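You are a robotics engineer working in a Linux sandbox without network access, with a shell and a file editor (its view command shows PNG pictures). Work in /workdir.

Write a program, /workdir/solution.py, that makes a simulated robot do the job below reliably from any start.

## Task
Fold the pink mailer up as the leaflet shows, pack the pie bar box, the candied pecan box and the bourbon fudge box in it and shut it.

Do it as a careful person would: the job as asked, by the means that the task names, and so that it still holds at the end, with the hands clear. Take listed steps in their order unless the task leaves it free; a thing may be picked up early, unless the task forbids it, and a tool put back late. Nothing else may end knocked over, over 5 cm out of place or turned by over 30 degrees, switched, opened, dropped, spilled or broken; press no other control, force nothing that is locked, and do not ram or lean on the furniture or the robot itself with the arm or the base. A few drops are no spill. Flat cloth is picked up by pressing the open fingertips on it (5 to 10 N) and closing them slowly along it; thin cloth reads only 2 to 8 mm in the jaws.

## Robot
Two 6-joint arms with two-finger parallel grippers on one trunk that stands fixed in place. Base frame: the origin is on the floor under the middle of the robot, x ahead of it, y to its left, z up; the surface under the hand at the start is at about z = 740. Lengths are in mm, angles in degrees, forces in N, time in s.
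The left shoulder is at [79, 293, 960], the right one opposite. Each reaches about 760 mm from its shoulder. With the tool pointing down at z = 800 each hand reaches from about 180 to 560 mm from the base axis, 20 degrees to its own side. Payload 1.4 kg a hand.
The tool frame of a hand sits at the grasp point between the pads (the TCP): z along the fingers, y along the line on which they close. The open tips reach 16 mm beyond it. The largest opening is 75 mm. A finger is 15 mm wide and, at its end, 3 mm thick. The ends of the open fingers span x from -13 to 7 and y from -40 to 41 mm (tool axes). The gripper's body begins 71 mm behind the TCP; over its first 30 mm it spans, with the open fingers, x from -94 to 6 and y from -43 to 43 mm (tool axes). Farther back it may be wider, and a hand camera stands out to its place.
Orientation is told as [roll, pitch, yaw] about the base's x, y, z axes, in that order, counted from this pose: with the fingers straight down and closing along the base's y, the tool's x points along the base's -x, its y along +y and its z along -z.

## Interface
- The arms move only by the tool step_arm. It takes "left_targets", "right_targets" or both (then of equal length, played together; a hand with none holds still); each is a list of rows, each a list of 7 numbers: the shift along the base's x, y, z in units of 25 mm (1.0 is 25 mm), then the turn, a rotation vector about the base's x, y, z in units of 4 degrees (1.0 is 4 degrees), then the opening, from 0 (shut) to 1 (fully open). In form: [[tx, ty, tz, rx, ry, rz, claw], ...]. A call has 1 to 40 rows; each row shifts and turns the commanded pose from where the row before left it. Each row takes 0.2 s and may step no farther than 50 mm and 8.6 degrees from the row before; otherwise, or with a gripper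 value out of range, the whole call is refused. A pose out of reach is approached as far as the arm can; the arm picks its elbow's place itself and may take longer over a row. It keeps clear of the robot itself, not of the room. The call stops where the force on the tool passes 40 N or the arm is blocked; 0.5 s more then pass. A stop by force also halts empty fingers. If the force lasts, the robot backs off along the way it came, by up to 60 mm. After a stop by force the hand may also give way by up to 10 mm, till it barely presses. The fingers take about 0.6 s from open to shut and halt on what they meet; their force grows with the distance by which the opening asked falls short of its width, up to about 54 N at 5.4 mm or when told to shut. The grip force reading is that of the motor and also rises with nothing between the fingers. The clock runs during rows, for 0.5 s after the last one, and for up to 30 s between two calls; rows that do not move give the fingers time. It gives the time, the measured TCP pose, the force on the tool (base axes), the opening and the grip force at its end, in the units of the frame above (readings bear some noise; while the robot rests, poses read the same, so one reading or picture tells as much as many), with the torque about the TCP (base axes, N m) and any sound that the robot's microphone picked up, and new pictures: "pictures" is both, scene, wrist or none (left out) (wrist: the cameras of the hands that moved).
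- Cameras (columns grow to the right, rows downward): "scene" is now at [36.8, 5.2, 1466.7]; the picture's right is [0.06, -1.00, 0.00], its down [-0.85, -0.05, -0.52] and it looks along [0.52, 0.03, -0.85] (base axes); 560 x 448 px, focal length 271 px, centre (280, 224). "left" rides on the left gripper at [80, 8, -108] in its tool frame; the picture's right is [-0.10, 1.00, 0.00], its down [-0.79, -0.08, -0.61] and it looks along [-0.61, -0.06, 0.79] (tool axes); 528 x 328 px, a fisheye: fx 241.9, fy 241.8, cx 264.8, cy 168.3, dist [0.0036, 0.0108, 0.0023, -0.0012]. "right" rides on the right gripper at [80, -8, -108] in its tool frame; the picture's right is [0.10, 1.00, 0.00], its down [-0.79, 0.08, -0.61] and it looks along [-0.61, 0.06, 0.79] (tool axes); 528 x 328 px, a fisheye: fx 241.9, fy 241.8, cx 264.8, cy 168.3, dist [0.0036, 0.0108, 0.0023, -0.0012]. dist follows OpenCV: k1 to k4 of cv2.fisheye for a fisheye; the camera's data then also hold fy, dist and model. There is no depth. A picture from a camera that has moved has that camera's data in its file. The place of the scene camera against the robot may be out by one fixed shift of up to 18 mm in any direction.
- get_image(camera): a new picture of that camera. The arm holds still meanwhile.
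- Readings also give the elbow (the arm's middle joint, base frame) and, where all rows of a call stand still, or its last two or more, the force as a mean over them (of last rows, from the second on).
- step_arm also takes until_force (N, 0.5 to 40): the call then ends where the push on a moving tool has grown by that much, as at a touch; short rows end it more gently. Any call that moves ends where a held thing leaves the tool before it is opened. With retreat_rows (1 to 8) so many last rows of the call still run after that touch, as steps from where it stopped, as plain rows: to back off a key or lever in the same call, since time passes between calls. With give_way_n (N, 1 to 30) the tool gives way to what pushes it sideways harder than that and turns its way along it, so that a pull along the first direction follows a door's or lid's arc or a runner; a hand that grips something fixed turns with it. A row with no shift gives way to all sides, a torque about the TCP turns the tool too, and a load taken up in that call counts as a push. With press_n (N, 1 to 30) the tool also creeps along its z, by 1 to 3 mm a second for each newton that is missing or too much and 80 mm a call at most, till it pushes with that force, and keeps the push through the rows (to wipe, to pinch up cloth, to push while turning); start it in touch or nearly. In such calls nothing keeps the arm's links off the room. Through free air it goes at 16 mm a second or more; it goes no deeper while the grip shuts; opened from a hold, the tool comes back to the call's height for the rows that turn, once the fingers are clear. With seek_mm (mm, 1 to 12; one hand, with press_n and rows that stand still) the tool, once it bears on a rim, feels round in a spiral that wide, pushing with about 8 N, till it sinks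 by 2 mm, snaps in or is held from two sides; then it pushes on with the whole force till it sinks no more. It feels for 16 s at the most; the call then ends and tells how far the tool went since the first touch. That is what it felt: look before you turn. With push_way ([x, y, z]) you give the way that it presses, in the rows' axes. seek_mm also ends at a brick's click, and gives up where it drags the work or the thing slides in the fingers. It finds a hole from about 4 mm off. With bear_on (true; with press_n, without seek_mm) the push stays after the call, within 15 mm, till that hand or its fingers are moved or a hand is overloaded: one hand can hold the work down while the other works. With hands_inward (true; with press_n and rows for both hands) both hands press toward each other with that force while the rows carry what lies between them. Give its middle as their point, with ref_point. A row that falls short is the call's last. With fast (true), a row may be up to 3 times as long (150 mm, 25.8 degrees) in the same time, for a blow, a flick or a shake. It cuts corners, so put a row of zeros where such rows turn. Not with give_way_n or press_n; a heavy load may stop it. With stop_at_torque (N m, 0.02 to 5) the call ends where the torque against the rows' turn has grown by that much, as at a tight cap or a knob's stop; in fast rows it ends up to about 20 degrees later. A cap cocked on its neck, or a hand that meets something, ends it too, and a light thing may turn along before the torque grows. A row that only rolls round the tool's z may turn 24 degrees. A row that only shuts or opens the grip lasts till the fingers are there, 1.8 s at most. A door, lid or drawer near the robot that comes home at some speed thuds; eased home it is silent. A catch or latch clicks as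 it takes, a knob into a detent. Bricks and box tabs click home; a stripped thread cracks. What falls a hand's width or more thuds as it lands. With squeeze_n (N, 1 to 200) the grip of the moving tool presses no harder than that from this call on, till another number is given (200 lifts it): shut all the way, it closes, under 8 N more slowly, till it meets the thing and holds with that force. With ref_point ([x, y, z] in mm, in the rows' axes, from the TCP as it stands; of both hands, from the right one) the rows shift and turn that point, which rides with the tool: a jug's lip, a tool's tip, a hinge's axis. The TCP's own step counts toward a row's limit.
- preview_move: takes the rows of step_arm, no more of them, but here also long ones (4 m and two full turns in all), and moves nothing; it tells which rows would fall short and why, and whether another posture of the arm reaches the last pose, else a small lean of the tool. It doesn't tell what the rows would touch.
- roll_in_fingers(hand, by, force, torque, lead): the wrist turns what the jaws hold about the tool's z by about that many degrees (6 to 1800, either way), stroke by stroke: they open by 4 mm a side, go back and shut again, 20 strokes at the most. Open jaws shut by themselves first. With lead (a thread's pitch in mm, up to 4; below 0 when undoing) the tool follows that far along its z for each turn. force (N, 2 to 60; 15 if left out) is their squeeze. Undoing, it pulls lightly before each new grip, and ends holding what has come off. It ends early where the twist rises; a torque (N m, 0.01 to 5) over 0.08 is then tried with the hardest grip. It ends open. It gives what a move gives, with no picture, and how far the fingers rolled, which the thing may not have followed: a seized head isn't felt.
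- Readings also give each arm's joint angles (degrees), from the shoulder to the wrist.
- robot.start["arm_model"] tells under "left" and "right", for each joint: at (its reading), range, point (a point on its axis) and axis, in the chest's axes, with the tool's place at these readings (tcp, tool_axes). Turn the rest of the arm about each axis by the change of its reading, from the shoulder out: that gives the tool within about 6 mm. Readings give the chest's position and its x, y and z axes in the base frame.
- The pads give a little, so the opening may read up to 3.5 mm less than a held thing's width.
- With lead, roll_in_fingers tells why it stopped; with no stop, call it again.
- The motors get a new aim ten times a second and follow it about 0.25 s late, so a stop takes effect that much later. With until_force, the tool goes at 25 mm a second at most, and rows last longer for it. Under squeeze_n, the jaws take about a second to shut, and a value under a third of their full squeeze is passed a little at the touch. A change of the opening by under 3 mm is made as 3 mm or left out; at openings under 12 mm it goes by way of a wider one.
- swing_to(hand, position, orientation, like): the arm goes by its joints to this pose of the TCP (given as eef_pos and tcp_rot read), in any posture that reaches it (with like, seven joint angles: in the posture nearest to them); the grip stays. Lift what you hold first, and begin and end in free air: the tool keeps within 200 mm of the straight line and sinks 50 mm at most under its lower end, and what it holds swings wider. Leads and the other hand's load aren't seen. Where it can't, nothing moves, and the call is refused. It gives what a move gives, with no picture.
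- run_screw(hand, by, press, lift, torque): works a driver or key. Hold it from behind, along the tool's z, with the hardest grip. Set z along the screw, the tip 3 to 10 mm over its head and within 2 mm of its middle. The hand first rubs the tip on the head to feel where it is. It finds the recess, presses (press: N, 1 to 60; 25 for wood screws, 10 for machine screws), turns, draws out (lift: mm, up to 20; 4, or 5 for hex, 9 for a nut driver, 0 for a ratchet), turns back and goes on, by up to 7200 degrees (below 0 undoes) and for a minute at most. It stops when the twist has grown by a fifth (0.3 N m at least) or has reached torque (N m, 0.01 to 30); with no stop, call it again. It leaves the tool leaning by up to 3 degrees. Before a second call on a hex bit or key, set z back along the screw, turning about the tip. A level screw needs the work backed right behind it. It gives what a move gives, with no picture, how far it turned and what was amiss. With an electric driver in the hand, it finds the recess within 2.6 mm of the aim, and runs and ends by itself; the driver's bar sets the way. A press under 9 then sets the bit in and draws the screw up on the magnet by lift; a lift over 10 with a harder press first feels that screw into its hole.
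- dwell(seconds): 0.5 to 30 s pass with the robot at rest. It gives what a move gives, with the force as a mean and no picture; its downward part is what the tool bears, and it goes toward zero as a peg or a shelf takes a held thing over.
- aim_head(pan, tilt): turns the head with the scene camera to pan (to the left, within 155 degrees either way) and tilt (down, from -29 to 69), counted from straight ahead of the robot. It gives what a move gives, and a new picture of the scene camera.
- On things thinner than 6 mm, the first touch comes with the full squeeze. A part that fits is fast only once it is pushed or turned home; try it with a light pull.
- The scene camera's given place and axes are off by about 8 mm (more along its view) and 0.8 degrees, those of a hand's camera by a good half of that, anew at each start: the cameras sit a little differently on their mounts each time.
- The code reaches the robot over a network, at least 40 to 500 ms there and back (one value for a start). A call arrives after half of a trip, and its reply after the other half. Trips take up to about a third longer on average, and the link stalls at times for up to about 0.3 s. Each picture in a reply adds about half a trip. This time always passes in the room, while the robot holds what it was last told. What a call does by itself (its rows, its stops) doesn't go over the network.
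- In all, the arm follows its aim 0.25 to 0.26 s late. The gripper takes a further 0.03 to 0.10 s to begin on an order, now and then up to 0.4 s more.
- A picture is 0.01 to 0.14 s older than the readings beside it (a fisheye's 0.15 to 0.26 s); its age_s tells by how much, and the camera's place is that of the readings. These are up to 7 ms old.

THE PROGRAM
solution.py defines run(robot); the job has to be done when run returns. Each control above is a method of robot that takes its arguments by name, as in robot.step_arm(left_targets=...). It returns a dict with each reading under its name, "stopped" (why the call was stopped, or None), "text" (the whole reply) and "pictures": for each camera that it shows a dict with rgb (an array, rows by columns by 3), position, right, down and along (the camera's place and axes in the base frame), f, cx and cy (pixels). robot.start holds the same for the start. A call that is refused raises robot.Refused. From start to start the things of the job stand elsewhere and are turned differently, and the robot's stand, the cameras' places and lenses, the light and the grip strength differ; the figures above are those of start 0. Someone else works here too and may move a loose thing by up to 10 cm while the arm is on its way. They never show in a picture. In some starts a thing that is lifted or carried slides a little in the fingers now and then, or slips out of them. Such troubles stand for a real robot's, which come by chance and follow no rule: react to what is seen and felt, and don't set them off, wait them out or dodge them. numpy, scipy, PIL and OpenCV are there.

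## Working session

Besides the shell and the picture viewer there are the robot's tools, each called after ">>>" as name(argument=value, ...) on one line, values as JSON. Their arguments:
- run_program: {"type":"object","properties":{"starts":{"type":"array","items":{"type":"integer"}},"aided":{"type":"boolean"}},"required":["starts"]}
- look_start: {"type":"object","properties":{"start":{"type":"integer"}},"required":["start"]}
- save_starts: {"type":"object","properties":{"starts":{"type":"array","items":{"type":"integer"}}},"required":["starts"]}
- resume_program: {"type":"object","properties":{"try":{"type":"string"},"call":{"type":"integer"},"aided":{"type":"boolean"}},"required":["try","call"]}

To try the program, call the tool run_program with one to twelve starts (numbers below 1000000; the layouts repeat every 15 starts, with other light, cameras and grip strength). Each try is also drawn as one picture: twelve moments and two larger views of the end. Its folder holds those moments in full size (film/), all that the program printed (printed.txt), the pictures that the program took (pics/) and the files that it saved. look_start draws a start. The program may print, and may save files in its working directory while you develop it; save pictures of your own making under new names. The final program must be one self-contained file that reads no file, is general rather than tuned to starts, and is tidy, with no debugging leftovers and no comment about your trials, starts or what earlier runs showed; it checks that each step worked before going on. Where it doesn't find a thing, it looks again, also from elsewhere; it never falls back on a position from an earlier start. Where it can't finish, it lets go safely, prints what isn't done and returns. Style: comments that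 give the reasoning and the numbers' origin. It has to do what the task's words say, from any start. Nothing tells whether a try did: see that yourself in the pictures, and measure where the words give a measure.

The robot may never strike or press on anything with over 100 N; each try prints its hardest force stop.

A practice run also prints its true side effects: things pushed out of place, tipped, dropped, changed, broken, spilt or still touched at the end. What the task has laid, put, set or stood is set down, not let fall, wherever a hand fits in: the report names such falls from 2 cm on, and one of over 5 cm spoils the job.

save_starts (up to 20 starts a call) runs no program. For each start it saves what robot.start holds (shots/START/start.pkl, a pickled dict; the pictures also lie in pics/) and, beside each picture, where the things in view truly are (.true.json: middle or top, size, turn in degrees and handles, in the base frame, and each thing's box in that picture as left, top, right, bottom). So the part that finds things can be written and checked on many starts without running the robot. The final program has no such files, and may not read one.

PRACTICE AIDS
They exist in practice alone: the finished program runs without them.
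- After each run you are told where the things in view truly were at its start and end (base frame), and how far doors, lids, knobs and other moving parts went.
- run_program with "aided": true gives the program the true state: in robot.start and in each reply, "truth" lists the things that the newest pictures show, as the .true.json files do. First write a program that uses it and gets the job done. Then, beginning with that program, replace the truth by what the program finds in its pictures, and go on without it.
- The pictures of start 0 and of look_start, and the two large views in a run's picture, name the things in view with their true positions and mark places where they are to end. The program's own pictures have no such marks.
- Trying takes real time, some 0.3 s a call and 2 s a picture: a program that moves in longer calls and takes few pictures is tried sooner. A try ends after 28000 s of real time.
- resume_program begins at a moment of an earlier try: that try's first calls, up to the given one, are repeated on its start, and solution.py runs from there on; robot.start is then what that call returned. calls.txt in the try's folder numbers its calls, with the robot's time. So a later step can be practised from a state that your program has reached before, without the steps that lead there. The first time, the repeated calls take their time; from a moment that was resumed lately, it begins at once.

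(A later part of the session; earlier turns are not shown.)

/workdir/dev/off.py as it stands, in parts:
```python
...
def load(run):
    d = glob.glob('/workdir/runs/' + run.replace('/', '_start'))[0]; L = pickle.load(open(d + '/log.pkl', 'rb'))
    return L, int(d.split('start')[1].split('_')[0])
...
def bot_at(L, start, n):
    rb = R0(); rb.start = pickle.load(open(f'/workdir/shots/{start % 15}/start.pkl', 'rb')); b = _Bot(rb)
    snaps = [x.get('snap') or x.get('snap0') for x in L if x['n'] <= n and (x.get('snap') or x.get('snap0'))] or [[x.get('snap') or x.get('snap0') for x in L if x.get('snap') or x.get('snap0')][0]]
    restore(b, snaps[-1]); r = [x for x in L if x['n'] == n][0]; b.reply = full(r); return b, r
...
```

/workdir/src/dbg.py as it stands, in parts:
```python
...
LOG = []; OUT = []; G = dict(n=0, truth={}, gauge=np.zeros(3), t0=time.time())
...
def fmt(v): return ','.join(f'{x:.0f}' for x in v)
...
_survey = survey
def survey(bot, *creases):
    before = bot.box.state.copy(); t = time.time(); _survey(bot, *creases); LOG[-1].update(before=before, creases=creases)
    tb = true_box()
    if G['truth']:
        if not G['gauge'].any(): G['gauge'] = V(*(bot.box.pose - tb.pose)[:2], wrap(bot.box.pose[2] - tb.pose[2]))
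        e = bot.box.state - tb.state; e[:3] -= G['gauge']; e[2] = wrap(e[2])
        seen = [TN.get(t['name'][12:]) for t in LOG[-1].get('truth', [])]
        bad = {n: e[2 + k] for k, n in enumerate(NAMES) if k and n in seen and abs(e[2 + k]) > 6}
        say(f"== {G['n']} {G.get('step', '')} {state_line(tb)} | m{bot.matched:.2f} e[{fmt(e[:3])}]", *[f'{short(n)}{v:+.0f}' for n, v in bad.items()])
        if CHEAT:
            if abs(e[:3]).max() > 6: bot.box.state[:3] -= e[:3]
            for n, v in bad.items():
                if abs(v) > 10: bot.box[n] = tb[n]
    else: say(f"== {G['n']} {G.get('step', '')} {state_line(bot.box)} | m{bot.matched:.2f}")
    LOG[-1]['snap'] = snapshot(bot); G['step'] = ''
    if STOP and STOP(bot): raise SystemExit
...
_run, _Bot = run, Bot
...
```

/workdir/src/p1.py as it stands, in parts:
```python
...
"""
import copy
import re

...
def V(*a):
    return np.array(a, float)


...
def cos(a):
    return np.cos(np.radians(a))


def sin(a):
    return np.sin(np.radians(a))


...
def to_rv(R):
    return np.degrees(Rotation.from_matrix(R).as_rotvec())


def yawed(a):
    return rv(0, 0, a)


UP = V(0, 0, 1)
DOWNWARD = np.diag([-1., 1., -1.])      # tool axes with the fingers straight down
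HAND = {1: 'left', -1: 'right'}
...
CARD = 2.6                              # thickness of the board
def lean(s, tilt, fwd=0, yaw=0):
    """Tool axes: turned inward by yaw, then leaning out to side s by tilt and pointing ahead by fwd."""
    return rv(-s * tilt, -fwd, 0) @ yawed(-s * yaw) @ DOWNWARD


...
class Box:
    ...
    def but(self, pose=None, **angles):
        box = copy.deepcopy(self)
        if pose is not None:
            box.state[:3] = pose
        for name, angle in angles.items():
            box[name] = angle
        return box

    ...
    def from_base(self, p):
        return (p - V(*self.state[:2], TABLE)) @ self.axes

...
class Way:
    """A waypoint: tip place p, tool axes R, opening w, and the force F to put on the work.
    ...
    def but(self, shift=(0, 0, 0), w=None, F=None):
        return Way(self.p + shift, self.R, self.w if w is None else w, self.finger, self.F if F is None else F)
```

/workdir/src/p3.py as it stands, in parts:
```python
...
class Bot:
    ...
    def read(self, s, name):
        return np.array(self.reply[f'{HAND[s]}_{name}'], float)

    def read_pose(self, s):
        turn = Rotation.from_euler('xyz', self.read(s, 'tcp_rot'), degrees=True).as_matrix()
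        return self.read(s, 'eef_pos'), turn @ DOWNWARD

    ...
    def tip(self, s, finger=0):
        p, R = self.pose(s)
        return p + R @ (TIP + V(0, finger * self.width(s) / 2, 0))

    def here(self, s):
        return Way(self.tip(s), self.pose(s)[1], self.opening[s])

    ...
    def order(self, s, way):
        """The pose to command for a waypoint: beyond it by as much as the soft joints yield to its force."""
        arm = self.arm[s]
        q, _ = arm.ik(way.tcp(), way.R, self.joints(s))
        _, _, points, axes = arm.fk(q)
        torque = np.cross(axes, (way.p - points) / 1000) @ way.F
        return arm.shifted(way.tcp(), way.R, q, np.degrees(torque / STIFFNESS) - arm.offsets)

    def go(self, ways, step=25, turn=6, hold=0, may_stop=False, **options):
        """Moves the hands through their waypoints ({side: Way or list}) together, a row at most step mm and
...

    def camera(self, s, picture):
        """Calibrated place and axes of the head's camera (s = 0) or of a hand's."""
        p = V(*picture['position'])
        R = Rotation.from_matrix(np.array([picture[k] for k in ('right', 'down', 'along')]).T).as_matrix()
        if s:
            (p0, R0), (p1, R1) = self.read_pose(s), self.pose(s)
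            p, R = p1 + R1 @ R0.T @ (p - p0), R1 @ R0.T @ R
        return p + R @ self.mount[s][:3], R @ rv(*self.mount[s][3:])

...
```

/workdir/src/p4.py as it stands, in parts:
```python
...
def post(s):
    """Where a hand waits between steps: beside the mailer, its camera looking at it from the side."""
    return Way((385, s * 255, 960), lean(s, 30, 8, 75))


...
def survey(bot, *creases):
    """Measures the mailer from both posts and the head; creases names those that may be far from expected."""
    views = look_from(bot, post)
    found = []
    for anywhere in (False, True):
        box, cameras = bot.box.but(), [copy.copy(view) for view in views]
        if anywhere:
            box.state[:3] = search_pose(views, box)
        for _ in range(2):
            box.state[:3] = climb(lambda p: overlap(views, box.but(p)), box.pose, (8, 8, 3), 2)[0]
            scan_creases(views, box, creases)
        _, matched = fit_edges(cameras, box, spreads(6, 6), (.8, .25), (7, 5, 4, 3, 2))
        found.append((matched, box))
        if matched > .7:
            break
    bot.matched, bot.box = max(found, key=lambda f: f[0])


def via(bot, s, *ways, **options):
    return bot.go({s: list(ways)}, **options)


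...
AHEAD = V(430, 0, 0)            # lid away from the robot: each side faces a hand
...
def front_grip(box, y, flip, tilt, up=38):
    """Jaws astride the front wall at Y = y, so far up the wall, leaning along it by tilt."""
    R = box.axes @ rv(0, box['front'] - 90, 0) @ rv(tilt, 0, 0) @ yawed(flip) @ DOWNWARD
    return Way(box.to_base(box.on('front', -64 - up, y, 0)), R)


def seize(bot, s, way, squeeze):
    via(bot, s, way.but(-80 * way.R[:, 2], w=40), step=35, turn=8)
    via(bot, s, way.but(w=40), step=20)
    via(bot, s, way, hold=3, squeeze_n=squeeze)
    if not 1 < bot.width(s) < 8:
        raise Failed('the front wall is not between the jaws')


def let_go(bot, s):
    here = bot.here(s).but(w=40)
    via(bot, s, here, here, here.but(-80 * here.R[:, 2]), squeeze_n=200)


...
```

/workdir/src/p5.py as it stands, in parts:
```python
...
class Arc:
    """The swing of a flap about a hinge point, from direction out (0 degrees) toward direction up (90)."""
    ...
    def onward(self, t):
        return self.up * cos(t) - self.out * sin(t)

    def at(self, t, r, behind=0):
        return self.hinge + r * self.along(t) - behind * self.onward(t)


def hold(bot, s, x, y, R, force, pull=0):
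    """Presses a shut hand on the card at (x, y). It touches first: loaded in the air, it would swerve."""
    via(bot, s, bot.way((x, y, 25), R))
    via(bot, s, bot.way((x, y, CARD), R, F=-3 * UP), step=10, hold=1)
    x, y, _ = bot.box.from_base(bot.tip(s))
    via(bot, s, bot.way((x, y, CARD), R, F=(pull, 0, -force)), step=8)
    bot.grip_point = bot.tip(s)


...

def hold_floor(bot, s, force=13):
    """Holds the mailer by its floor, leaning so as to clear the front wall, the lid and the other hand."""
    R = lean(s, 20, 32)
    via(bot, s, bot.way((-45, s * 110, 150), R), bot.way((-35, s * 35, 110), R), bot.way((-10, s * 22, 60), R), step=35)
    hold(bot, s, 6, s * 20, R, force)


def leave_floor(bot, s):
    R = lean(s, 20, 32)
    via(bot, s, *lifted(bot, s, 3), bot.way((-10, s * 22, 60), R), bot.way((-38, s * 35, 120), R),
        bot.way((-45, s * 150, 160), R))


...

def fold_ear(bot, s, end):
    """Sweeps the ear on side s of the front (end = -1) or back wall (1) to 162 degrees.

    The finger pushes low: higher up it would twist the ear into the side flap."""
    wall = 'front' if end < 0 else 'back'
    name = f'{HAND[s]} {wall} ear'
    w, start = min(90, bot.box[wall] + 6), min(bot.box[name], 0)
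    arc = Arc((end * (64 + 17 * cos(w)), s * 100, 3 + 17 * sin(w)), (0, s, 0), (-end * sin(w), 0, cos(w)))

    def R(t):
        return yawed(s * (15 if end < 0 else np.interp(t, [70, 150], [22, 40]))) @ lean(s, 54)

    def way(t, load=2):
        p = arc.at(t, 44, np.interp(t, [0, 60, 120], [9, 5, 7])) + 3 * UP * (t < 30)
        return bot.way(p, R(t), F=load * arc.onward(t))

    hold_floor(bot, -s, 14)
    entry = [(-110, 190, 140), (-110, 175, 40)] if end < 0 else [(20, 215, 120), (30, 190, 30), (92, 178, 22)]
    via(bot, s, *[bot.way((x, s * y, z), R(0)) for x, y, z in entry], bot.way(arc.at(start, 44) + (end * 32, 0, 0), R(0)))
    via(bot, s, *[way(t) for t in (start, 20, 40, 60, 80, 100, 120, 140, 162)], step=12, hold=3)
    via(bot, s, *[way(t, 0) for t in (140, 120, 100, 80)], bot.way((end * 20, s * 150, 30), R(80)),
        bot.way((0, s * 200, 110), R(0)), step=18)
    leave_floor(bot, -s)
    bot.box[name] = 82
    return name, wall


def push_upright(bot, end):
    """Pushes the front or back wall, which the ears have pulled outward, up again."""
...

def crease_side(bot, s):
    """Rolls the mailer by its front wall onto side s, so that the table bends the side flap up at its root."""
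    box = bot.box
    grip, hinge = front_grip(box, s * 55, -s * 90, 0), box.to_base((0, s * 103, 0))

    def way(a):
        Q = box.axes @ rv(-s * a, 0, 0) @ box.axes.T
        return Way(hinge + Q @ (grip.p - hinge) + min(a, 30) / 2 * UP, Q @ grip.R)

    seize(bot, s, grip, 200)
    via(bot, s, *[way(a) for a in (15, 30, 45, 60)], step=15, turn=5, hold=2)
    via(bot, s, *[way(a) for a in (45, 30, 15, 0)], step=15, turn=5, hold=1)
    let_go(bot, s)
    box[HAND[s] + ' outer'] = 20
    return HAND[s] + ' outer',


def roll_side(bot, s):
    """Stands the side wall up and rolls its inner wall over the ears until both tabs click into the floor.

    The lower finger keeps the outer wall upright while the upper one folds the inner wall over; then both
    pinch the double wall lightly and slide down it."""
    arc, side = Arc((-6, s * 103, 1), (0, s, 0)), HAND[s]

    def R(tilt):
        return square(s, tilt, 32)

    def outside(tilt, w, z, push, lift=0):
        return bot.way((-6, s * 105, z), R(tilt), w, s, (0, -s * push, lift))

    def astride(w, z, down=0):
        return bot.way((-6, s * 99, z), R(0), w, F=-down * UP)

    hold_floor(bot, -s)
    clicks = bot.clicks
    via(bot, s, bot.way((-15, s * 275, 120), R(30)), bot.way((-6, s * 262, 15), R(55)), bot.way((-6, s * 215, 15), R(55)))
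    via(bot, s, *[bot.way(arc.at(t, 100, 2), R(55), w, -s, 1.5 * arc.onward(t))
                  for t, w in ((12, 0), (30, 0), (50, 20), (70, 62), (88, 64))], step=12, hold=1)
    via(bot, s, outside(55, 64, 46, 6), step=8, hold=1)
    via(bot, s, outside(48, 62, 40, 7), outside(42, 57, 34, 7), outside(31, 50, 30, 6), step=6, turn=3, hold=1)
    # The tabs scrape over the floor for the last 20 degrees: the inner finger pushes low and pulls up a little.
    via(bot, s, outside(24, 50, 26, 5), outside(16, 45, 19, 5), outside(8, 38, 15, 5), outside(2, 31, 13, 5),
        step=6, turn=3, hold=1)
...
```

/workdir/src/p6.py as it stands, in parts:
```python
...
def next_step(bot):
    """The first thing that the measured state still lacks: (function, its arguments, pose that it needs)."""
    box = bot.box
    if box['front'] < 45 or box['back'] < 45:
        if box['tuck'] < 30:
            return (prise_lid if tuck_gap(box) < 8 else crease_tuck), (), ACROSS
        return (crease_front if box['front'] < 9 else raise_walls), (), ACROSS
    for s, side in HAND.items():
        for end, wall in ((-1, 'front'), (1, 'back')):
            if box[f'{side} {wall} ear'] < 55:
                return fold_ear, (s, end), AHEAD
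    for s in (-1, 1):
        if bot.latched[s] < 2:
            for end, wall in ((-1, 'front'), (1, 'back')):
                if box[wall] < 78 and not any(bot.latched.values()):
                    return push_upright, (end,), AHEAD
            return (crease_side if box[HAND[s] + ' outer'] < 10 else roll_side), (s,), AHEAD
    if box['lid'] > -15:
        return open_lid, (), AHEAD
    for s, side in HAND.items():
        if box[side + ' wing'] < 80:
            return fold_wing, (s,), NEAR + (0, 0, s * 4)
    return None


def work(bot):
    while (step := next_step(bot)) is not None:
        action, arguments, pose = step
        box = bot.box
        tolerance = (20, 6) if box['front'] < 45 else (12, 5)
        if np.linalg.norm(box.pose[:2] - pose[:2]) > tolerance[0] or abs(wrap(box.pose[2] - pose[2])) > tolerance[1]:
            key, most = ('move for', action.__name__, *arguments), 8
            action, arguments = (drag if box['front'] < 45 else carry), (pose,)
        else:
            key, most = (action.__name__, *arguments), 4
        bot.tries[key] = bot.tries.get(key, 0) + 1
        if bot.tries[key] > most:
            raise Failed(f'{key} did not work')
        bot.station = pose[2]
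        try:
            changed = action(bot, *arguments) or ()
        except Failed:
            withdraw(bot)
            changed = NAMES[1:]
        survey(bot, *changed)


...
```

```bash
cd /workdir && ./tr 073/10 132 164 150 | grep -v "carry\|seize\|let_go"; ./m.py 073/10 137s 152s 161s 140ls 155l c=3 crop=200,150,380,290
```

```text
132 hold_floor:1087 r[-10,-20,60]F[-3,-2,0]w0
133 hold:1067 r[6,-20,25]F[-3,-1,2]w0
134 hold:1068 r[6,-17,6]F[-6,-5,11]w0
135 hold:1070 r[3,-18,2]F[-3,-5,23]w0
136 fold_ear:1228 l[115,139,24]F[-5,1,2]w0
137 fold_ear:1229 l[44,54,29]F[-2,0,1]w0 M[445,11,0] fr82 ba84 Lfe90 Lbe-27 Rfe-27 Rbe-27
138 fold_ear:1230 l[0,199,112]F[0,-1,-2]w0
139 leave_floor:1093 r[-42,-148,159]F[3,1,-1]w0
140 survey:780 l[-55,239,223]F[3,1,1]w0 r[-50,-266,221]F[-2,1,-2]w0 M[445,11,0] Lfe90 Lbe-27 Rfe-27
== 140 fold_ear[1, 1] M[445,11,0] fr82 ba84 tu58 Lfe90 Lbe-27 Rfe-27 Rbe-27 | m0.93 e[1,-2,1]
146 survey:780 l[-46,248,224]F[-3,-1,-1]w0 r[-40,-259,221]F[1,0,0]w0 M[435,4,0] Lfe90 Rfe-27 Rbe-27
147 hold_floor:1087 r[-11,-22,62]F[-3,-1,1]w0
148 hold:1067 r[5,-20,26]F[-3,-2,2]w0
149 hold:1068 r[5,-20,5]F[-3,-3,13]w0
150 hold:1070 r[1,-21,3]F[-3,-2,22]w0
151 fold_ear:1228 l[114,138,27]F[-4,1,1]w0
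152 fold_ear:1229 l[45,56,31]F[-1,0,2]w0 M[440,8,1] fr82 ba84 Lfe90 Lbe-27 Rfe-27 Rbe-27
153 fold_ear:1230 l[1,200,115]F[-3,-2,2]w0
154 leave_floor:1093 r[-41,-149,163]F[2,1,0]w0
155 survey:780 l[-46,245,224]F[2,0,0]w0 r[-50,-262,222]F[-2,1,-1]w0 M[440,8,1] Lfe90 Lbe-27 Rfe-27
== 155 fold_ear[1, 1] M[440,8,1] fr82 ba84 tu58 Lfe90 Lbe-27 Rfe-27 Rbe-27 | m0.95 e[0,-1,-0]
156 hold_floor:1087 r[-11,-21,63]F[-1,-1,1]w0
157 hold:1067 r[5,-20,27]F[-3,-1,0]w0
158 hold:1068 r[5,-21,6]F[-4,-4,11]w0
159 hold:1070 r[1,-22,3]F[-4,-3,20]w0
160 fold_ear:1228 l[117,137,28]F[-4,-0,2]w0
161 fold_ear:1229 l[45,57,29]F[-2,2,2]w0 M[443,10,1] fr82 ba79 Lfe90 Lbe156 Rfe-27 Rbe-27
162 fold_ear:1230 l[1,199,113]F[-0,-1,-2]w0
163 leave_floor:1093 r[-42,-150,163]F[-1,0,-1]w0
164 survey:780 l[-48,246,224]F[2,1,0]w0 r[-52,-263,222]F[-3,0,-1]w0 M[443,10,1] Lfe90 Lbe82 Rfe-27
== 164 fold_ear[1, 1] M[443,10,1] fr82 ba79 tu58 Lfe90 Lbe82 Rfe-27 Rbe-27 | m0.93 e[1,-1,0]
```

View /workdir/tmp/a.png

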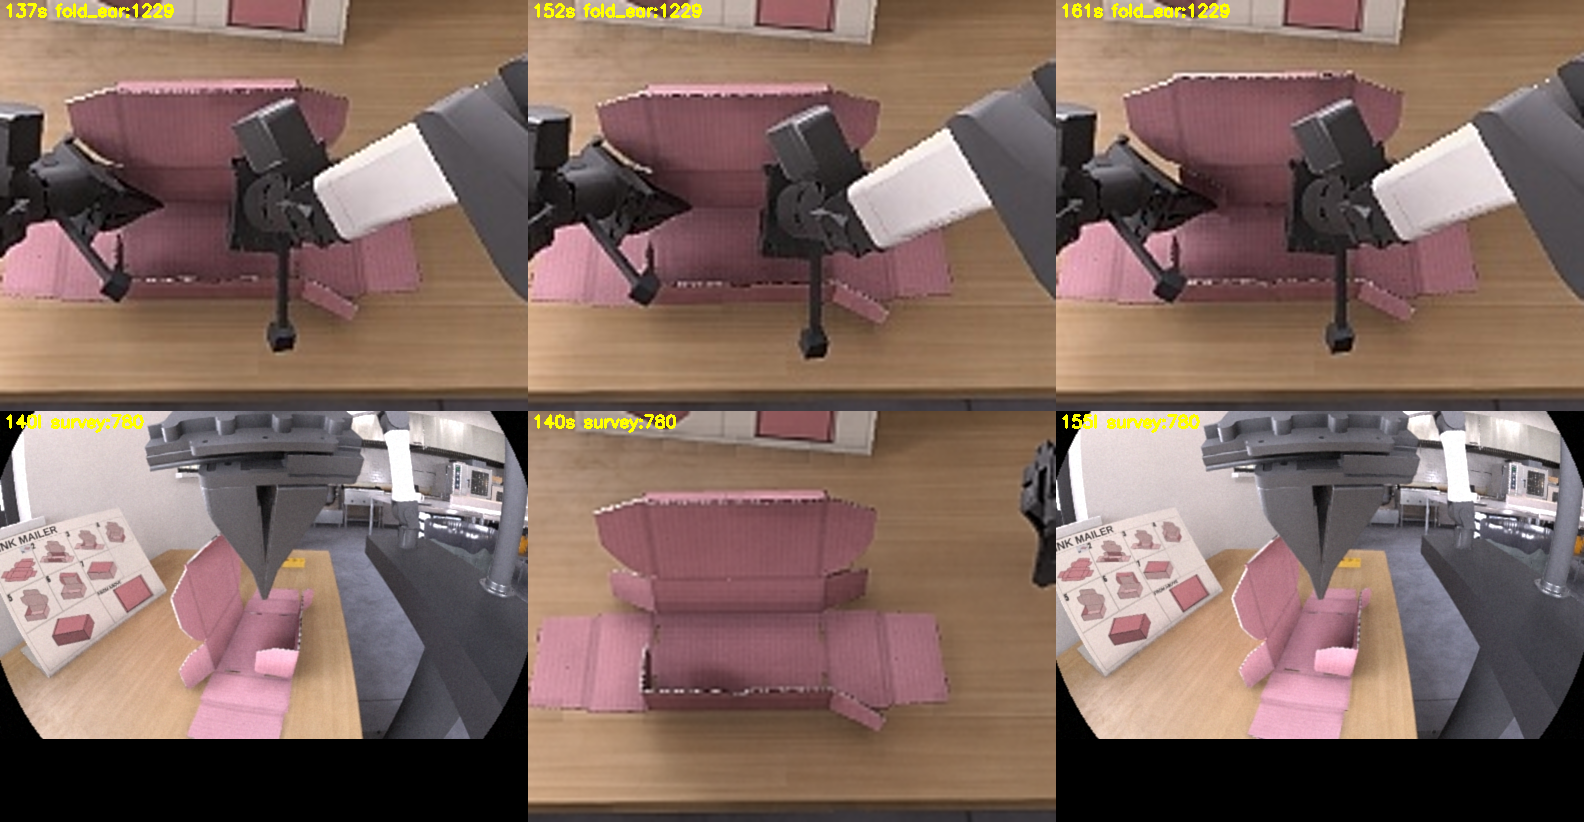

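```bash
cd /workdir && for s in 10 7 13; do echo "--- $s"; grep -B2 "^  ! " runs/073_start$s/trace.txt | grep -v "^  !\|^--" | cut -c1-130; done; cat dev/off.py; grep -h " hold:107[0-9]\| hold:106[89]" runs/073_start*/trace.txt | sed -E 's/.*hold:([0-9]+).*F\[(.*),(.*),(.*)\].*/\1 \4/' | awk '{a[$1]=a[$1]" "$2} END{for(k in a) print k, a[k]}'
```

```text
--- 10
221 roll_side:1292 r[-1,-78,56]F[-2,-8,4]w50 M[442,11,3] fr83 ba80 Lfe88 Lbe81 Rfe144 Rbe129 Rou95 Rto74 Rin13
222 roll_side:1294 l[-7,13,7]F[-1,1,2]w0 r[1,-82,59]F[-3,-2,5]w45 M[449,25,5] fr83 ba80 Lfe88 Lbe81 Rfe116 Rbe120 Rou93 Rto64 Rin3
245 roll_side:1292 r[-12,-75,51]F[-9,-19,18]w51 M[442,1,1] fr79 ba79 Lfe88 Lbe81 Rfe145 Rbe141 Rou97 Rto57 Rin34
246 roll_side:1294 l[-6,17,7]F[-0,1,4]w0 r[-11,-79,55]F[-1,-2,4]w50 M[446,6,2] fr79 ba78 Lfe88 Lbe81 Rfe131 Rbe135 Rou96 Rto61 Rin
295 hold:1067 l[3,28,16]F[-2,1,2]w0
296 hold:1068 l[8,20,7]F[-0,-0,1]w0 r[-48,-256,216]F[-0,0,-0]w0 stopped in row 4 (left hand): the force on the tool passed its lim
--- 7
58 hold:1070 l[98,-14,3]F[-3,1,15]w0
59 crease_tuck:1142 l[100,-13,6]F[-1,-1,2]w0 r[298,3,21]F[-0,-1,1]w44 stopped in row 6 (right hand): the force on the tool passed 
187 roll_side:1291 r[-11,-78,77]F[-1,-8,4]w66 M[444,-5,2] fr78 ba77 Lfe89 Lbe79 Rfe140 Rbe135 Rou97 Rto25 Rin12
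188 roll_side:1292 l[-3,23,7]F[-1,-1,1]w0 r[-1,-72,63]F[-2,-1,4]w50 M[446,-1,1] fr64 ba63 Lfe89 Lbe79 Rfe144 Rbe140 Rou107 Rto44 R
252 hold:1067 l[1,27,18]F[-3,2,1]w0
253 hold:1068 l[2,23,7]F[-0,-1,1]w0 r[-44,-252,216]F[0,-1,0]w0 stopped in row 4 (left hand): the force on the tool passed its limi
--- 13
218 roll_side:1291 r[-9,-79,77]F[-0,-7,3]w66 M[445,7,3] fr79 ba75 Lfe88 Lbe82 Rfe143 Rbe126 Rwi-4 Rou97 Rto26 Rin12
219 roll_side:1292 l[1,14,6]F[-2,1,3]w0 r[-2,-80,75]F[1,-1,3]w57 M[446,14,2] fr70 ba67 Lfe88 Lbe82 Rfe135 Rbe130 Rwi-4 Rou102 Rto2
# offline helpers for logs of the new program
import pickle, glob, sys, json
exec(''.join(open(f'/workdir/src/{n}.py').read() for n in ('p1','p2','p3','p4','p5','p6','dbg')))
np.set_printoptions(precision=1, suppress=True, linewidth=200)
def load(run):
    d = glob.glob('/workdir/runs/' + run.replace('/', '_start'))[0]; L = pickle.load(open(d + '/log.pkl', 'rb'))
    return L, int(d.split('start')[1].split('_')[0])
def full(r): return {**r, 'pictures': {k: {**p, 'rgb': cv2.imdecode(p['rgb'], 1)[..., ::-1]} for k, p in r['pictures'].items()}}
class R0: pass
def bot_at(L, start, n):
    rb = R0(); rb.start = pickle.load(open(f'/workdir/shots/{start % 15}/start.pkl', 'rb')); b = _Bot(rb)
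    snaps = [x.get('snap') or x.get('snap0') for x in L if x['n'] <= n and (x.get('snap') or x.get('snap0'))] or [[x.get('snap') or x.get('snap0') for x in L if x.get('snap') or x.get('snap0')][0]]
    restore(b, snaps[-1]); r = [x for x in L if x['n'] == n][0]; b.reply = full(r); return b, r
def draw(view, box, rgb, f=1., goods=()):
    im = cv2.resize(np.ascontiguousarray(rgb[..., ::-1]), None, fx=f, fy=f, interpolation=cv2.INTER_CUBIC)
    im[cv2.resize(view.hidden, None, fx=f, fy=f) > 0, 0] = 170
    X, uv, n, K, inner = visible_edges(view, *box.frames())
    for p, b in zip(uv, inner): cv2.circle(im, tuple(np.round((p + .5) * f - .5).astype(int)), 1, (255, 255, 0) if b else (0, 255, 0), -1)
    for P in goods: cv2.polylines(im, [cv2.convexHull(np.round((view.project(P) + .5) * f - .5).astype(np.int32))], True, (255, 0, 0))
    return im
def sheet(ims, cols=3, out='/workdir/tmp/a.png'):
    H, W = max(i.shape[0] for i in ims), max(i.shape[1] for i in ims); S = np.zeros((H * -(-len(ims) // cols), W * cols, 3), np.uint8)
    for k, i in enumerate(ims): S[k // cols * H:, k % cols * W:][:i.shape[0], :i.shape[1]] = i
    cv2.imwrite(out, S)
def show(run, calls, f=1.):
    L, st = load(run); ims = []
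    for n in calls:
        b, r = bot_at(L, st, n)
        for s, v in b.views().items():
            im = draw(v, b.box, b.reply['pictures'][HAND.get(s, 'scene')]['rgb'], f * (1 if s else 1.5))
            im = cv2.rotate(im, cv2.ROTATE_180) if s else im[int(130 * f):int(458 * f), int(156 * f):int(684 * f)].copy()
            cv2.putText(im, f'{st}/{n}', (4, 16), 0, .55, (0, 255, 255), 2); ims.append(im)
    return ims
if __name__ == '__main__' and len(sys.argv) > 2 and sys.argv[0].endswith('off.py'): sheet(show(sys.argv[1], list(map(int, sys.argv[2:]))))
!  296 253
1068  9 8 9 2 8 14 12 11 13 11 7 7 8 8 11 17 21 21 21 -0 15 10 10 7 2 10 14 12 11 11 14 13 13 12 20 19 18 9 10 13 8 11 9 12 11 15 16 17 14 22 19 20 20 0
1070  18 13 17 9 16 22 25 23 22 20 8 9 8 10 11 26 26 26 26 26 19 13 17 13 22 24 24 21 17 25 24 27 22 27 20 21 19 15 14 18 17 17 19 22 21 19 21 19 25 26 24 27
```

```bash
cd /workdir && cat > tmp/q1.py <<'E'
exec(open('dev/off.py').read())
L,st=load('073/10')
for r in L:
    if r['n'] in (222,296): print([l for l in r['text'].split('\n') if 'stopped' in l])
for run in ('073/10','073/7','073/13'):
    L,st=load(run); o=[]
    for r in L:
        if 'snap' in r:
            b,_=bot_at(L,st,r['n'])
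            o.append(f"{r['n']}:"+' '.join(fmt(b.read_pose(s)[0]-b.aim[s][0])+'/'+fmt(to_rv(b.read_pose(s)[1]@b.aim[s][1].T)) for s in HAND))
    print(run,' | '.join(o[::2]))
E
python3 tmp/q1.py; grep -l "swing_to" dev/*.py; grep -h "held thing" runs/059_start10/printed.txt runs/057_start10/printed.txt | head -1; python3 - <<'E'
import pickle
L=pickle.load(open('/workdir/runs/057_start10/log.pkl','rb'))
print([ [l for l in r['text'].split('\n') if 'stopped' in l] for r in L if r.get('stopped')][:1])
E
```

```text
['stopped in row 6 (left hand): the force on the tool passed its limit at 40 N (the readings are from after the stop); the commanded pose is now the measured one']
['stopped in row 4 (left hand): the force on the tool passed its limit at 40 N (the readings are from after the stop); the commanded pose is now the measured one']
073/10 36:-2,-0,0/-0,0,0 -1,-0,-2/-0,0,-0 | 46:-1,1,-2/0,0,0 1,-0,-1/-0,-0,-0 | 71:1,0,2/-0,0,-0 -0,2,1/1,0,-0 | 95:1,-1,3/-0,0,0 1,3,-1/0,0,-0 | 107:4,1,5/0,0,0 1,3,-0/0,0,-0 | 122:1,-1,3/0,0,0 3,1,0/-0,0,-0 | 140:-0,-4,3/-0,0,0 1,0,1/-0,0,-0 | 155:-0,-2,4/-0,0,0 1,1,2/0,0,-0 | 173:-0,-1,6/-0,0,-0 3,3,2/0,0,-0 | 188:-0,-1,4/-0,-0,0 3,2,3/0,0,-0 | 206:-1,-1,3/-0,-0,-0 4,2,2/0,0,-0 | 231:-4,2,-4/1,0,0 -6,-1,-5/-1,0,-0 | 254:-4,4,-6/1,-0,1 -5,0,-3/-1,-0,-1 | 269:-3,4,-7/2,-1,1 -5,0,-4/-1,0,-1 | 287:-4,6,-9/2,-1,0 -5,-0,-4/-1,0,-1 | 301:-0,5,-5/0,-0,0 -0,-1,0/-0,-0,-0 | 316:-2,5,-4/1,-1,1 -0,1,-0/1,0,-0
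073/7 27:-0,1,-3/0,-0,0 -0,1,-2/-0,0,-0 | 37:-1,-2,-5/0,0,0 1,-1,-4/-0,0,0 | 54:1,-2,-2/0,0,1 3,1,-4/-0,0,-0 | 80:-1,4,-2/0,-0,1 -1,-0,-1/0,1,-0 | 104:-1,2,-3/-0,-1,1 0,3,-1/0,1,-0 | 116:-1,3,-3/0,-1,1 -0,2,-1/0,0,-0 | 134:-2,-0,-2/-0,-1,1 -0,2,2/0,0,-0 | 149:-2,1,-2/0,-1,0 0,1,0/0,0,-0 | 164:-3,-0,-2/1,-1,0 2,1,1/0,0,-0 | 180:-2,3,-1/1,-1,0 3,0,3/-0,0,-0 | 202:-3,5,-3/1,-1,1 -2,-0,-1/-0,0,-1 | 217:-5,5,-7/2,-1,1 -2,0,-3/-1,1,-1 | 235:-4,5,-5/2,-1,1 -1,1,-4/-0,0,-1 | 250:-4,6,-4/2,-1,0 -2,2,-4/-0,0,-1
073/13 40:-0,-1,-0/1,0,-0 -0,-1,-3/-0,0,-0 | 50:-1,1,-3/0,0,0 -0,2,-2/-0,0,0 | 75:4,0,1/-0,0,0 1,3,-2/0,0,0 | 99:-0,-2,1/-0,0,0 0,3,-0/0,0,0 | 111:3,-1,0/0,0,-0 0,2,-0/0,0,0 | 126:2,-4,0/-0,0,-0 3,-0,-1/-0,0,0 | 141:2,-3,-1/-0,1,-0 5,1,1/-0,-0,0 | 156:4,-2,-2/0,0,0 2,1,3/0,-0,0 | 174:-0,-1,-0/-0,0,0 3,-0,2/0,-0,0 | 189:2,0,-3/-0,0,-0 3,-0,2/1,0,0 | 204:0,1,-4/0,1,-0 5,0,3/1,0,0 | 227:-4,4,-4/1,-1,1 -3,1,-2/-1,0,-1 | 242:-5,5,-6/1,-1,1 -5,1,-3/-0,1,-1 | 257:-7,6,-4/2,-2,1 -5,-0,-3/-0,1,-1
149 roll l[7,86,16]F[1,0,-1] M445,15,19 Lbe=90 Lfe=90 Lin=61 Lout=90 Ltop=98 Rin=90 Rout=90 Rtop=90 bw=88 fw=89 lid=-25 stopped in row 6 (left hand): the held thing left the tool; the commanded pose is now the measured one
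[['stopped in row 6 (left hand): the held thing left the tool; the commanded pose is now the measured one']]
```

```bash
cd /workdir && grep -c "held thing" runs/073_start*/trace.txt; cat > tmp/x1.py <<'E'
def run(robot):
    bot = _Bot(robot)
    def err(tag):
        print(tag, *[fmt(10*(bot.read_pose(s)[0]-bot.aim[s][0]))+'/'+fmt(10*to_rv(bot.read_pose(s)[1]@bot.aim[s][1].T)) for s in HAND])
    def loop(tag):
        for d in ((0,0,60),(0,0,-60)):
            bot.go({s:[post(s).but(V(*d)+V(d[2],s*d[2],0)/2), post(s)] for s in HAND}, hold=2); err(tag)
    def swing():
        for s in HAND:
            p,R=bot.order(s,post(s))
            bot.reply=robot.swing_to(hand=HAND[s],position=list(map(float,p)),orientation=list(map(float,Rotation.from_matrix(R@DOWNWARD).as_euler('xyz',degrees=True))),like=list(map(float,bot.read(s,'joint angles'))))
            bot.aim[s]=(p,R)
        err('swing')
    loop('a')
    print(robot.preview_move(left_targets=[[0,0,0,0,0,0,0]])['text'][:400])
    print(robot.preview_move(left_targets=[[30,0,0,0,0,0,0]])['text'][:600])
    rng=np.random.default_rng(0)
    for k in range(4):
        bot.go({s:[Way(V(400,s*230,930)+rng.uniform(-50,50,3),lean(s,*rng.uniform([0,0,0],[50,30,80]))) for _ in range(6)]+[post(s)] for s in HAND},step=30,turn=8)
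    loop('b')
    swing(); print(bot.reply['text'][:300]); loop('c')
    bot.go({1:[Way((400,400,770),lean(1,10,10)),Way((400,400,700),lean(1,10,10))]},may_stop=True); print(bot.reply['stopped'])
    bot.go({1:[Way((400,400,900),lean(1,10,10))]}); loop('d')
    swing(); loop('e')
E
./mk "$(cat tmp/x1.py)"
```

```text
runs/073_start10/trace.txt:0
runs/073_start13/trace.txt:0
runs/073_start7/trace.txt:0
```

>>> run_program(starts=[10], aided=true)

```text
start 10: the program ran to its end; ended at 79 s after 26 calls; force stops 1, the hardest at 60 N; side effects: none; picture: runs/074_start10/film.png
truly, at the start (base frame, mm): pink mailer middle [403.0, 2.0, 741.0], turned -95.0 degrees; pie bar box middle [452.0, 451.0, 750.0], turned -39.0 degrees; pink mailer inside top [407.0, 2.0, 743.0], turned -95.0 degrees; candied pecan box middle [526.0, 282.0, 750.0], turned -170.0 degrees; bourbon fudge box middle [488.0, -385.0, 750.0], turned -78.0 degrees; pink mailer left front ear middle [320.0, 139.0, 741.0], turned to -0.0 degrees (shut 90.0, open 0.0); pink mailer left inner wall middle [421.0, 206.0, 741.0], turned to 0.0 degrees (shut 90.0, open 0.0); pink mailer left wall top middle [418.0, 171.0, 741.0], turned to 0.0 degrees (shut 90.0, open 0.0); pink mailer left outer wall middle [415.0, 137.0, 741.0], turned to 0.0 degrees (shut 90.0, open 0.0); pink mailer right front ear middle [297.0, -117.0, 741.0], turned to -0.0 degrees (shut 90.0, open 0.0); pink mailer front wall middle [308.0, 11.0, 741.0], turned to 0.0 degrees (shut 90.0, open 0.0); pink mailer left back ear middle [508.0, 122.0, 741.0], turned to 0.0 degrees (shut 90.0, open 0.0); pink mailer right outer wall middle [390.0, -132.0, 741.0], turned to 0.0 degrees (shut 90.0, open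 0.0); pink mailer right wall top middle [387.0, -167.0, 741.0], turned to 0.0 degrees (shut 90.0, open 0.0); pink mailer right inner wall middle [384.0, -201.0, 741.0], turned to 0.0 degrees (shut 90.0, open 0.0); pink mailer back wall middle [498.0, -7.0, 741.0], turned to -0.0 degrees (shut 90.0, open 0.0)
truly, at the end (base frame, mm): pink mailer middle [403.0, 2.0, 741.0], turned -95.0 degrees; pie bar box middle [452.0, 451.0, 750.0], turned -39.0 degrees; pink mailer inside top [407.0, 2.0, 743.0], turned -95.0 degrees; candied pecan box middle [526.0, 282.0, 750.0], turned -170.0 degrees; bourbon fudge box middle [488.0, -385.0, 750.0], turned -78.0 degrees; pink mailer right inner wall middle [384.0, -201.0, 741.0], turned to 0.0 degrees (shut 90.0, open 0.0); pink mailer left inner wall middle [421.0, 206.0, 741.0], turned to 0.0 degrees (shut 90.0, open 0.0); pink mailer right wall top middle [387.0, -167.0, 741.0], turned to 0.0 degrees (shut 90.0, open 0.0); pink mailer left wall top middle [418.0, 171.0, 741.0], turned to 0.0 degrees (shut 90.0, open 0.0); pink mailer left outer wall middle [415.0, 137.0, 741.0], turned to 0.0 degrees (shut 90.0, open 0.0); pink mailer right outer wall middle [390.0, -132.0, 741.0], turned to 0.0 degrees (shut 90.0, open 0.0); pink mailer left front ear middle [320.0, 139.0, 741.0], turned to -0.0 degrees (shut 90.0, open 0.0); pink mailer right back ear middle [485.0, -134.0, 741.0], turned to 0.0 degrees (shut 90.0, open 0.0); pink mailer right front ear middle [297.0, -117.0, 741.0], turned to -0.0 degrees (shut 90.0, open 0.0); pink mailer left back ear middle [508.0, 122.0, 741.0], turned to 0.0 degrees (shut 90.0, open 0.0); pink mailer right lid wing middle [582.0, -130.0, 741.0], turned to 0.0 degrees (shut 90.0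, open 0.0)
truly, parts that move: pink mailer left front ear turns from 90 (shut) to 0 (open) degrees: -0 at the start, -0 to -0 on the way, -0 at the end; pink mailer left inner wall turns from 90 (shut) to 0 (open) degrees: 0 at the start, 0 to 0 on the way, 0 at the end; pink mailer left wall top turns from 90 (shut) to 0 (open) degrees: 0 at the start, 0 to 0 on the way, 0 at the end; pink mailer left outer wall turns from 90 (shut) to 0 (open) degrees: 0 at the start, 0 to 0 on the way, 0 at the end; pink mailer right front ear turns from 90 (shut) to 0 (open) degrees: -0 at the start, -0 to -0 on the way, -0 at the end; pink mailer front wall turns from 90 (shut) to 0 (open) degrees: 0 at the start, 0 to 0 on the way, 0 at the end; pink mailer left back ear turns from 90 (shut) to 0 (open) degrees: 0 at the start, 0 to 0 on the way, 0 at the end; pink mailer right outer wall turns from 90 (shut) to 0 (open) degrees: 0 at the start, 0 to 0 on the way, 0 at the end
a -15,-5,-7/-3,-0,3 1,-4,-6/0,-1,3
a -26,15,-12/3,-3,2 -14,-3,-2/-3,-2,-3
every row is in reach
left hand would fall short: row 1 (row 1: joint 4 at its end (1 is at the shoulder); short by 583.0 mm and 0.0 degrees; no clear posture reaches the last pose from here)
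b 4,-17,-10/-3,-0,1 -10,28,1/2,3,5
b 4,-14,-22/4,-1,4 6,20,-5/-2,0,-1
swing 3,8,-1/4,-1,4 2,-2,-3/-4,-0,-2
time_s: 56.0
left_eef_pos: [383.4, 262.9, 974.1]
left_tcp_rot: [0.2, -30.7, -74.7]
left_ft_force: [-0.9, -0.7, -1.0]
left_ft_torque: [0.05, -0.02, 0.06]
left_width: 0.0
left_gripper_force: 41.8
left_joint angles: [-1.5, 6.0, 0.0, 100.0, 65.7, 60.4, -73.9]
left_elbow: [108.0, 301.2, 1223.1]
right_eef
c 10,-11,-9/-1,1,-1 -10,5,-9/1,3,5
c -3,7,3/4,-0,3 -2,-3,-18/-3,1,-1
stopped in row 16 (left hand): the force on the tool passed its limit at 60 N (the readings are from after the stop); the commanded pose is now the measured one
d -3,15,4/3,-7,-4 -3,-13,-7/3,1,4
d -22,44,-15/10,-8,-0 8,4,2/-1,-0,-1
swing 8,11,6/2,-3,-1 1,4,-2/-0,1,-2
e 6,-5,8/-2,1,-2 -7,1,-6/1,2,1
e 10,4,-24/4,-0,2 9,-16,-2/-3,-1,-5
```

```bash
cd /workdir
python3 - <<'E'
import re
def sub(f,a,b):
    s=open(f).read(); assert s.count(a)==1,(f,a,s.count(a)); open(f,'w').write(s.replace(a,b))
sub('src/p3.py','''    def camera(self, s, picture):''','''    def resync(self):
        """Rows are relative, and a stop leaves the command some millimetres from where it is reckoned to be.
        A swing to the reckoned pose makes it exact again. Both hands must be at rest in free air."""
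        for s, hand in HAND.items():
            (p, R), (p1, R1) = self.aim[s], self.read_pose(s)
            if np.linalg.norm(p - p1) > 3 or np.linalg.norm(to_rv(R @ R1.T)) > .9:     # more than friction leaves
                angles = Rotation.from_matrix(R @ DOWNWARD).as_euler('xyz', degrees=True)
                with contextlib.suppress(self.robot.Refused):
                    self.reply = self.robot.swing_to(hand=hand, position=p.tolist(), orientation=angles.tolist(),
                                                     like=self.read(s, 'joint angles').tolist())

    def camera(self, s, picture):''')
sub('src/p1.py','import copy\n','import contextlib\nimport copy\n')
sub('src/p4.py','''    bot.matched, bot.box = max(found, key=lambda f: f[0])
''','''    bot.matched, bot.box = max(found, key=lambda f: f[0])
    bot.resync()
''')
sub('src/p5.py','''    via(bot, s, bot.way((x, y, 25), R))
    via(bot, s, bot.way((x, y, CARD), R, F=-3 * UP), step=10, hold=1)
    x, y, _ = bot.box.from_base(bot.tip(s))
    via(bot, s, bot.way((x, y, CARD), R, F=(pull, 0, -force)), step=8)''','''    z = CARD + 6 * abs(R[2, 0])         # a corner of the 12 mm wide tip touches first
    via(bot, s, bot.way((x, y, 25), R))
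    via(bot, s, bot.way((x, y, z), R, F=-2 * UP), step=10, hold=1)
    x, y, _ = bot.box.from_base(bot.tip(s))
    via(bot, s, bot.way((x, y, z), R, F=(pull, 0, -force)), step=8)''')
sub('src/p5.py','def hold_floor(bot, s, force=13):','def hold_floor(bot, s, x=6):')
sub('src/p5.py','hold(bot, s, 6, s * 20, R, force)','hold(bot, s, x, s * 20, R, 17)')
s=open('src/p5.py').read()
a=s.index('def fold_ear'); b=s.index('def crease_side')
s=s[:a]+'''def fold_ear(bot, s, end):
    """Sweeps the ear on side s of the front (end = -1) or back wall (1) to about 155 degrees.

    If its wall tips inward the ear digs into the side flap. So the finger pushes low, and the holding hand
    leans on the front wall, which is the softer one, and keeps it at 80 degrees."""
    wall = 'front' if end < 0 else 'back'
    name = f'{HAND[s]} {wall} ear'
    w, start = 82 if end < 0 else min(90, bot.box[wall] + 6), min(bot.box[name], 0)
    arc = Arc((end * (64 + 13 * cos(w)), s * 100, 3 + 13 * sin(w)), (0, s, 0), (-end * sin(w), 0, cos(w)))

    def R(t):
        return yawed(s * (15 if end < 0 else np.interp(t, [0, 70, 150], [12, 22, 40]))) @ lean(s, 54)

    def way(t, load=2):
        return bot.way(arc.at(t, 44, np.interp(t, [0, 60, 120], [9, 5, 7])), R(t), F=load * arc.onward(t))

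    hold_floor(bot, -s, -26 if end < 0 else 6)
    entry = [(-115, 190, 140), (-115, 178, 40)] if end < 0 else [(20, 215, 120), (30, 192, 30), (98, 180, 18)]
    via(bot, s, *[bot.way((x, s * y, z), R(0)) for x, y, z in entry], bot.way(arc.at(start, 44) + (end * 32, 0, 0), R(0)))
    via(bot, s, *[way(t) for t in (start, 20, 40, 60, 80, 100, 120, 140, 158 + 5 * end)], step=12, hold=3)
    via(bot, s, *[way(t, 0) for t in (140, 120, 100, 80)], bot.way((end * 20, s * 150, 30), R(80)),
        bot.way((0, s * 200, 110), R(0)), step=18)
    leave_floor(bot, -s)
    bot.box[name] = 82
    return name, wall


'''+s[b:]
open('src/p5.py','w').write(s)
sub('src/p5.py','''def roll_side(bot, s):''','''def hold_front(bot, s):
    """Holds the mailer down by its front wall and keeps that upright, so that its end stops the side wall at
    90 degrees. The side wall would pass a leaning wall and lever the ears inward."""
    def way(angle, down=0):
        return front_grip(bot.box.but(front=angle), s * 30, -s * 90, -s * 30).but(F=-down * UP)

    seize(bot, s, way(bot.box['front']), 200)
    via(bot, s, way(89, 3), way(89, 13), step=6, turn=3, hold=1)


def roll_side(bot, s):''')
sub('src/p5.py','''    hold_floor(bot, -s)
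    clicks = bot.clicks''','''    hold_front(bot, -s)
    clicks = bot.clicks''')
sub('src/p5.py','''    leave_floor(bot, -s)
    bot.box = bot.box.but(**{f'{side} {name}': 90''','''    via(bot, -s, bot.here(-s).but(2 * UP))
    let_go(bot, -s)
    bot.box = bot.box.but(front=88, back=88, **{f'{side} {name}': 90''')
sub('src/p6.py','''            for end, wall in ((-1, 'front'), (1, 'back')):
                if box[wall] < 78 and not any(bot.latched.values()):
                    return push_upright, (end,), AHEAD
''','')
sub('src/p6.py',"(20, 6) if box['front'] < 45 else (12, 5)","(20, 6)")
# harness: the survey's own call is no longer the last one
sub('src/dbg.py',"before = bot.box.state.copy(); t = time.time(); _survey(bot, *creases); LOG[-1].update(before=before, creases=creases)",
 "before = bot.box.state.copy(); t = time.time(); _survey(bot, *creases); last = [r for r in LOG if r.get('pictures') or r is LOG[0]][-1]; last.update(before=before, creases=creases)")
sub('src/dbg.py',"for t in LOG[-1].get('truth', [])]","for t in last.get('truth', [])]")
E
grep -n "def step_arm\|def aim_head\|class Fake" -A3 dev/dry2.py | head -30; wc -l dev/dry2.py
```

```text
17:class Fake:
18-    dry = True
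19-    class Refused(Exception): pass
20-    def __init__(s, st):
--
23:    def step_arm(s, **kw):
24-        rows = {h: kw[h + '_targets'] for h in s.A if h + '_targets' in kw}; msg = {}; s.n += 1
25-        def rep(k, v, i):
26-            if k not in msg or v < msg[k][0]: msg[k] = (v, i)
--
55:    def aim_head(s, **k): return s.r
56-    def dwell(s, **k): return s.r
57-BLIND = ('carry', 'crease_side', 'crease_front', 'raise_walls', 'drag', 'shut'); FULL = ('survey', 'hold_floor', 'leave_floor', 'hold', 'pack', 'spread', 'locate_goods', 'push_upright')
58-QUICK = 'q' in sys.argv; BOT = []; STATES = []
82 dev/dry2.py
```

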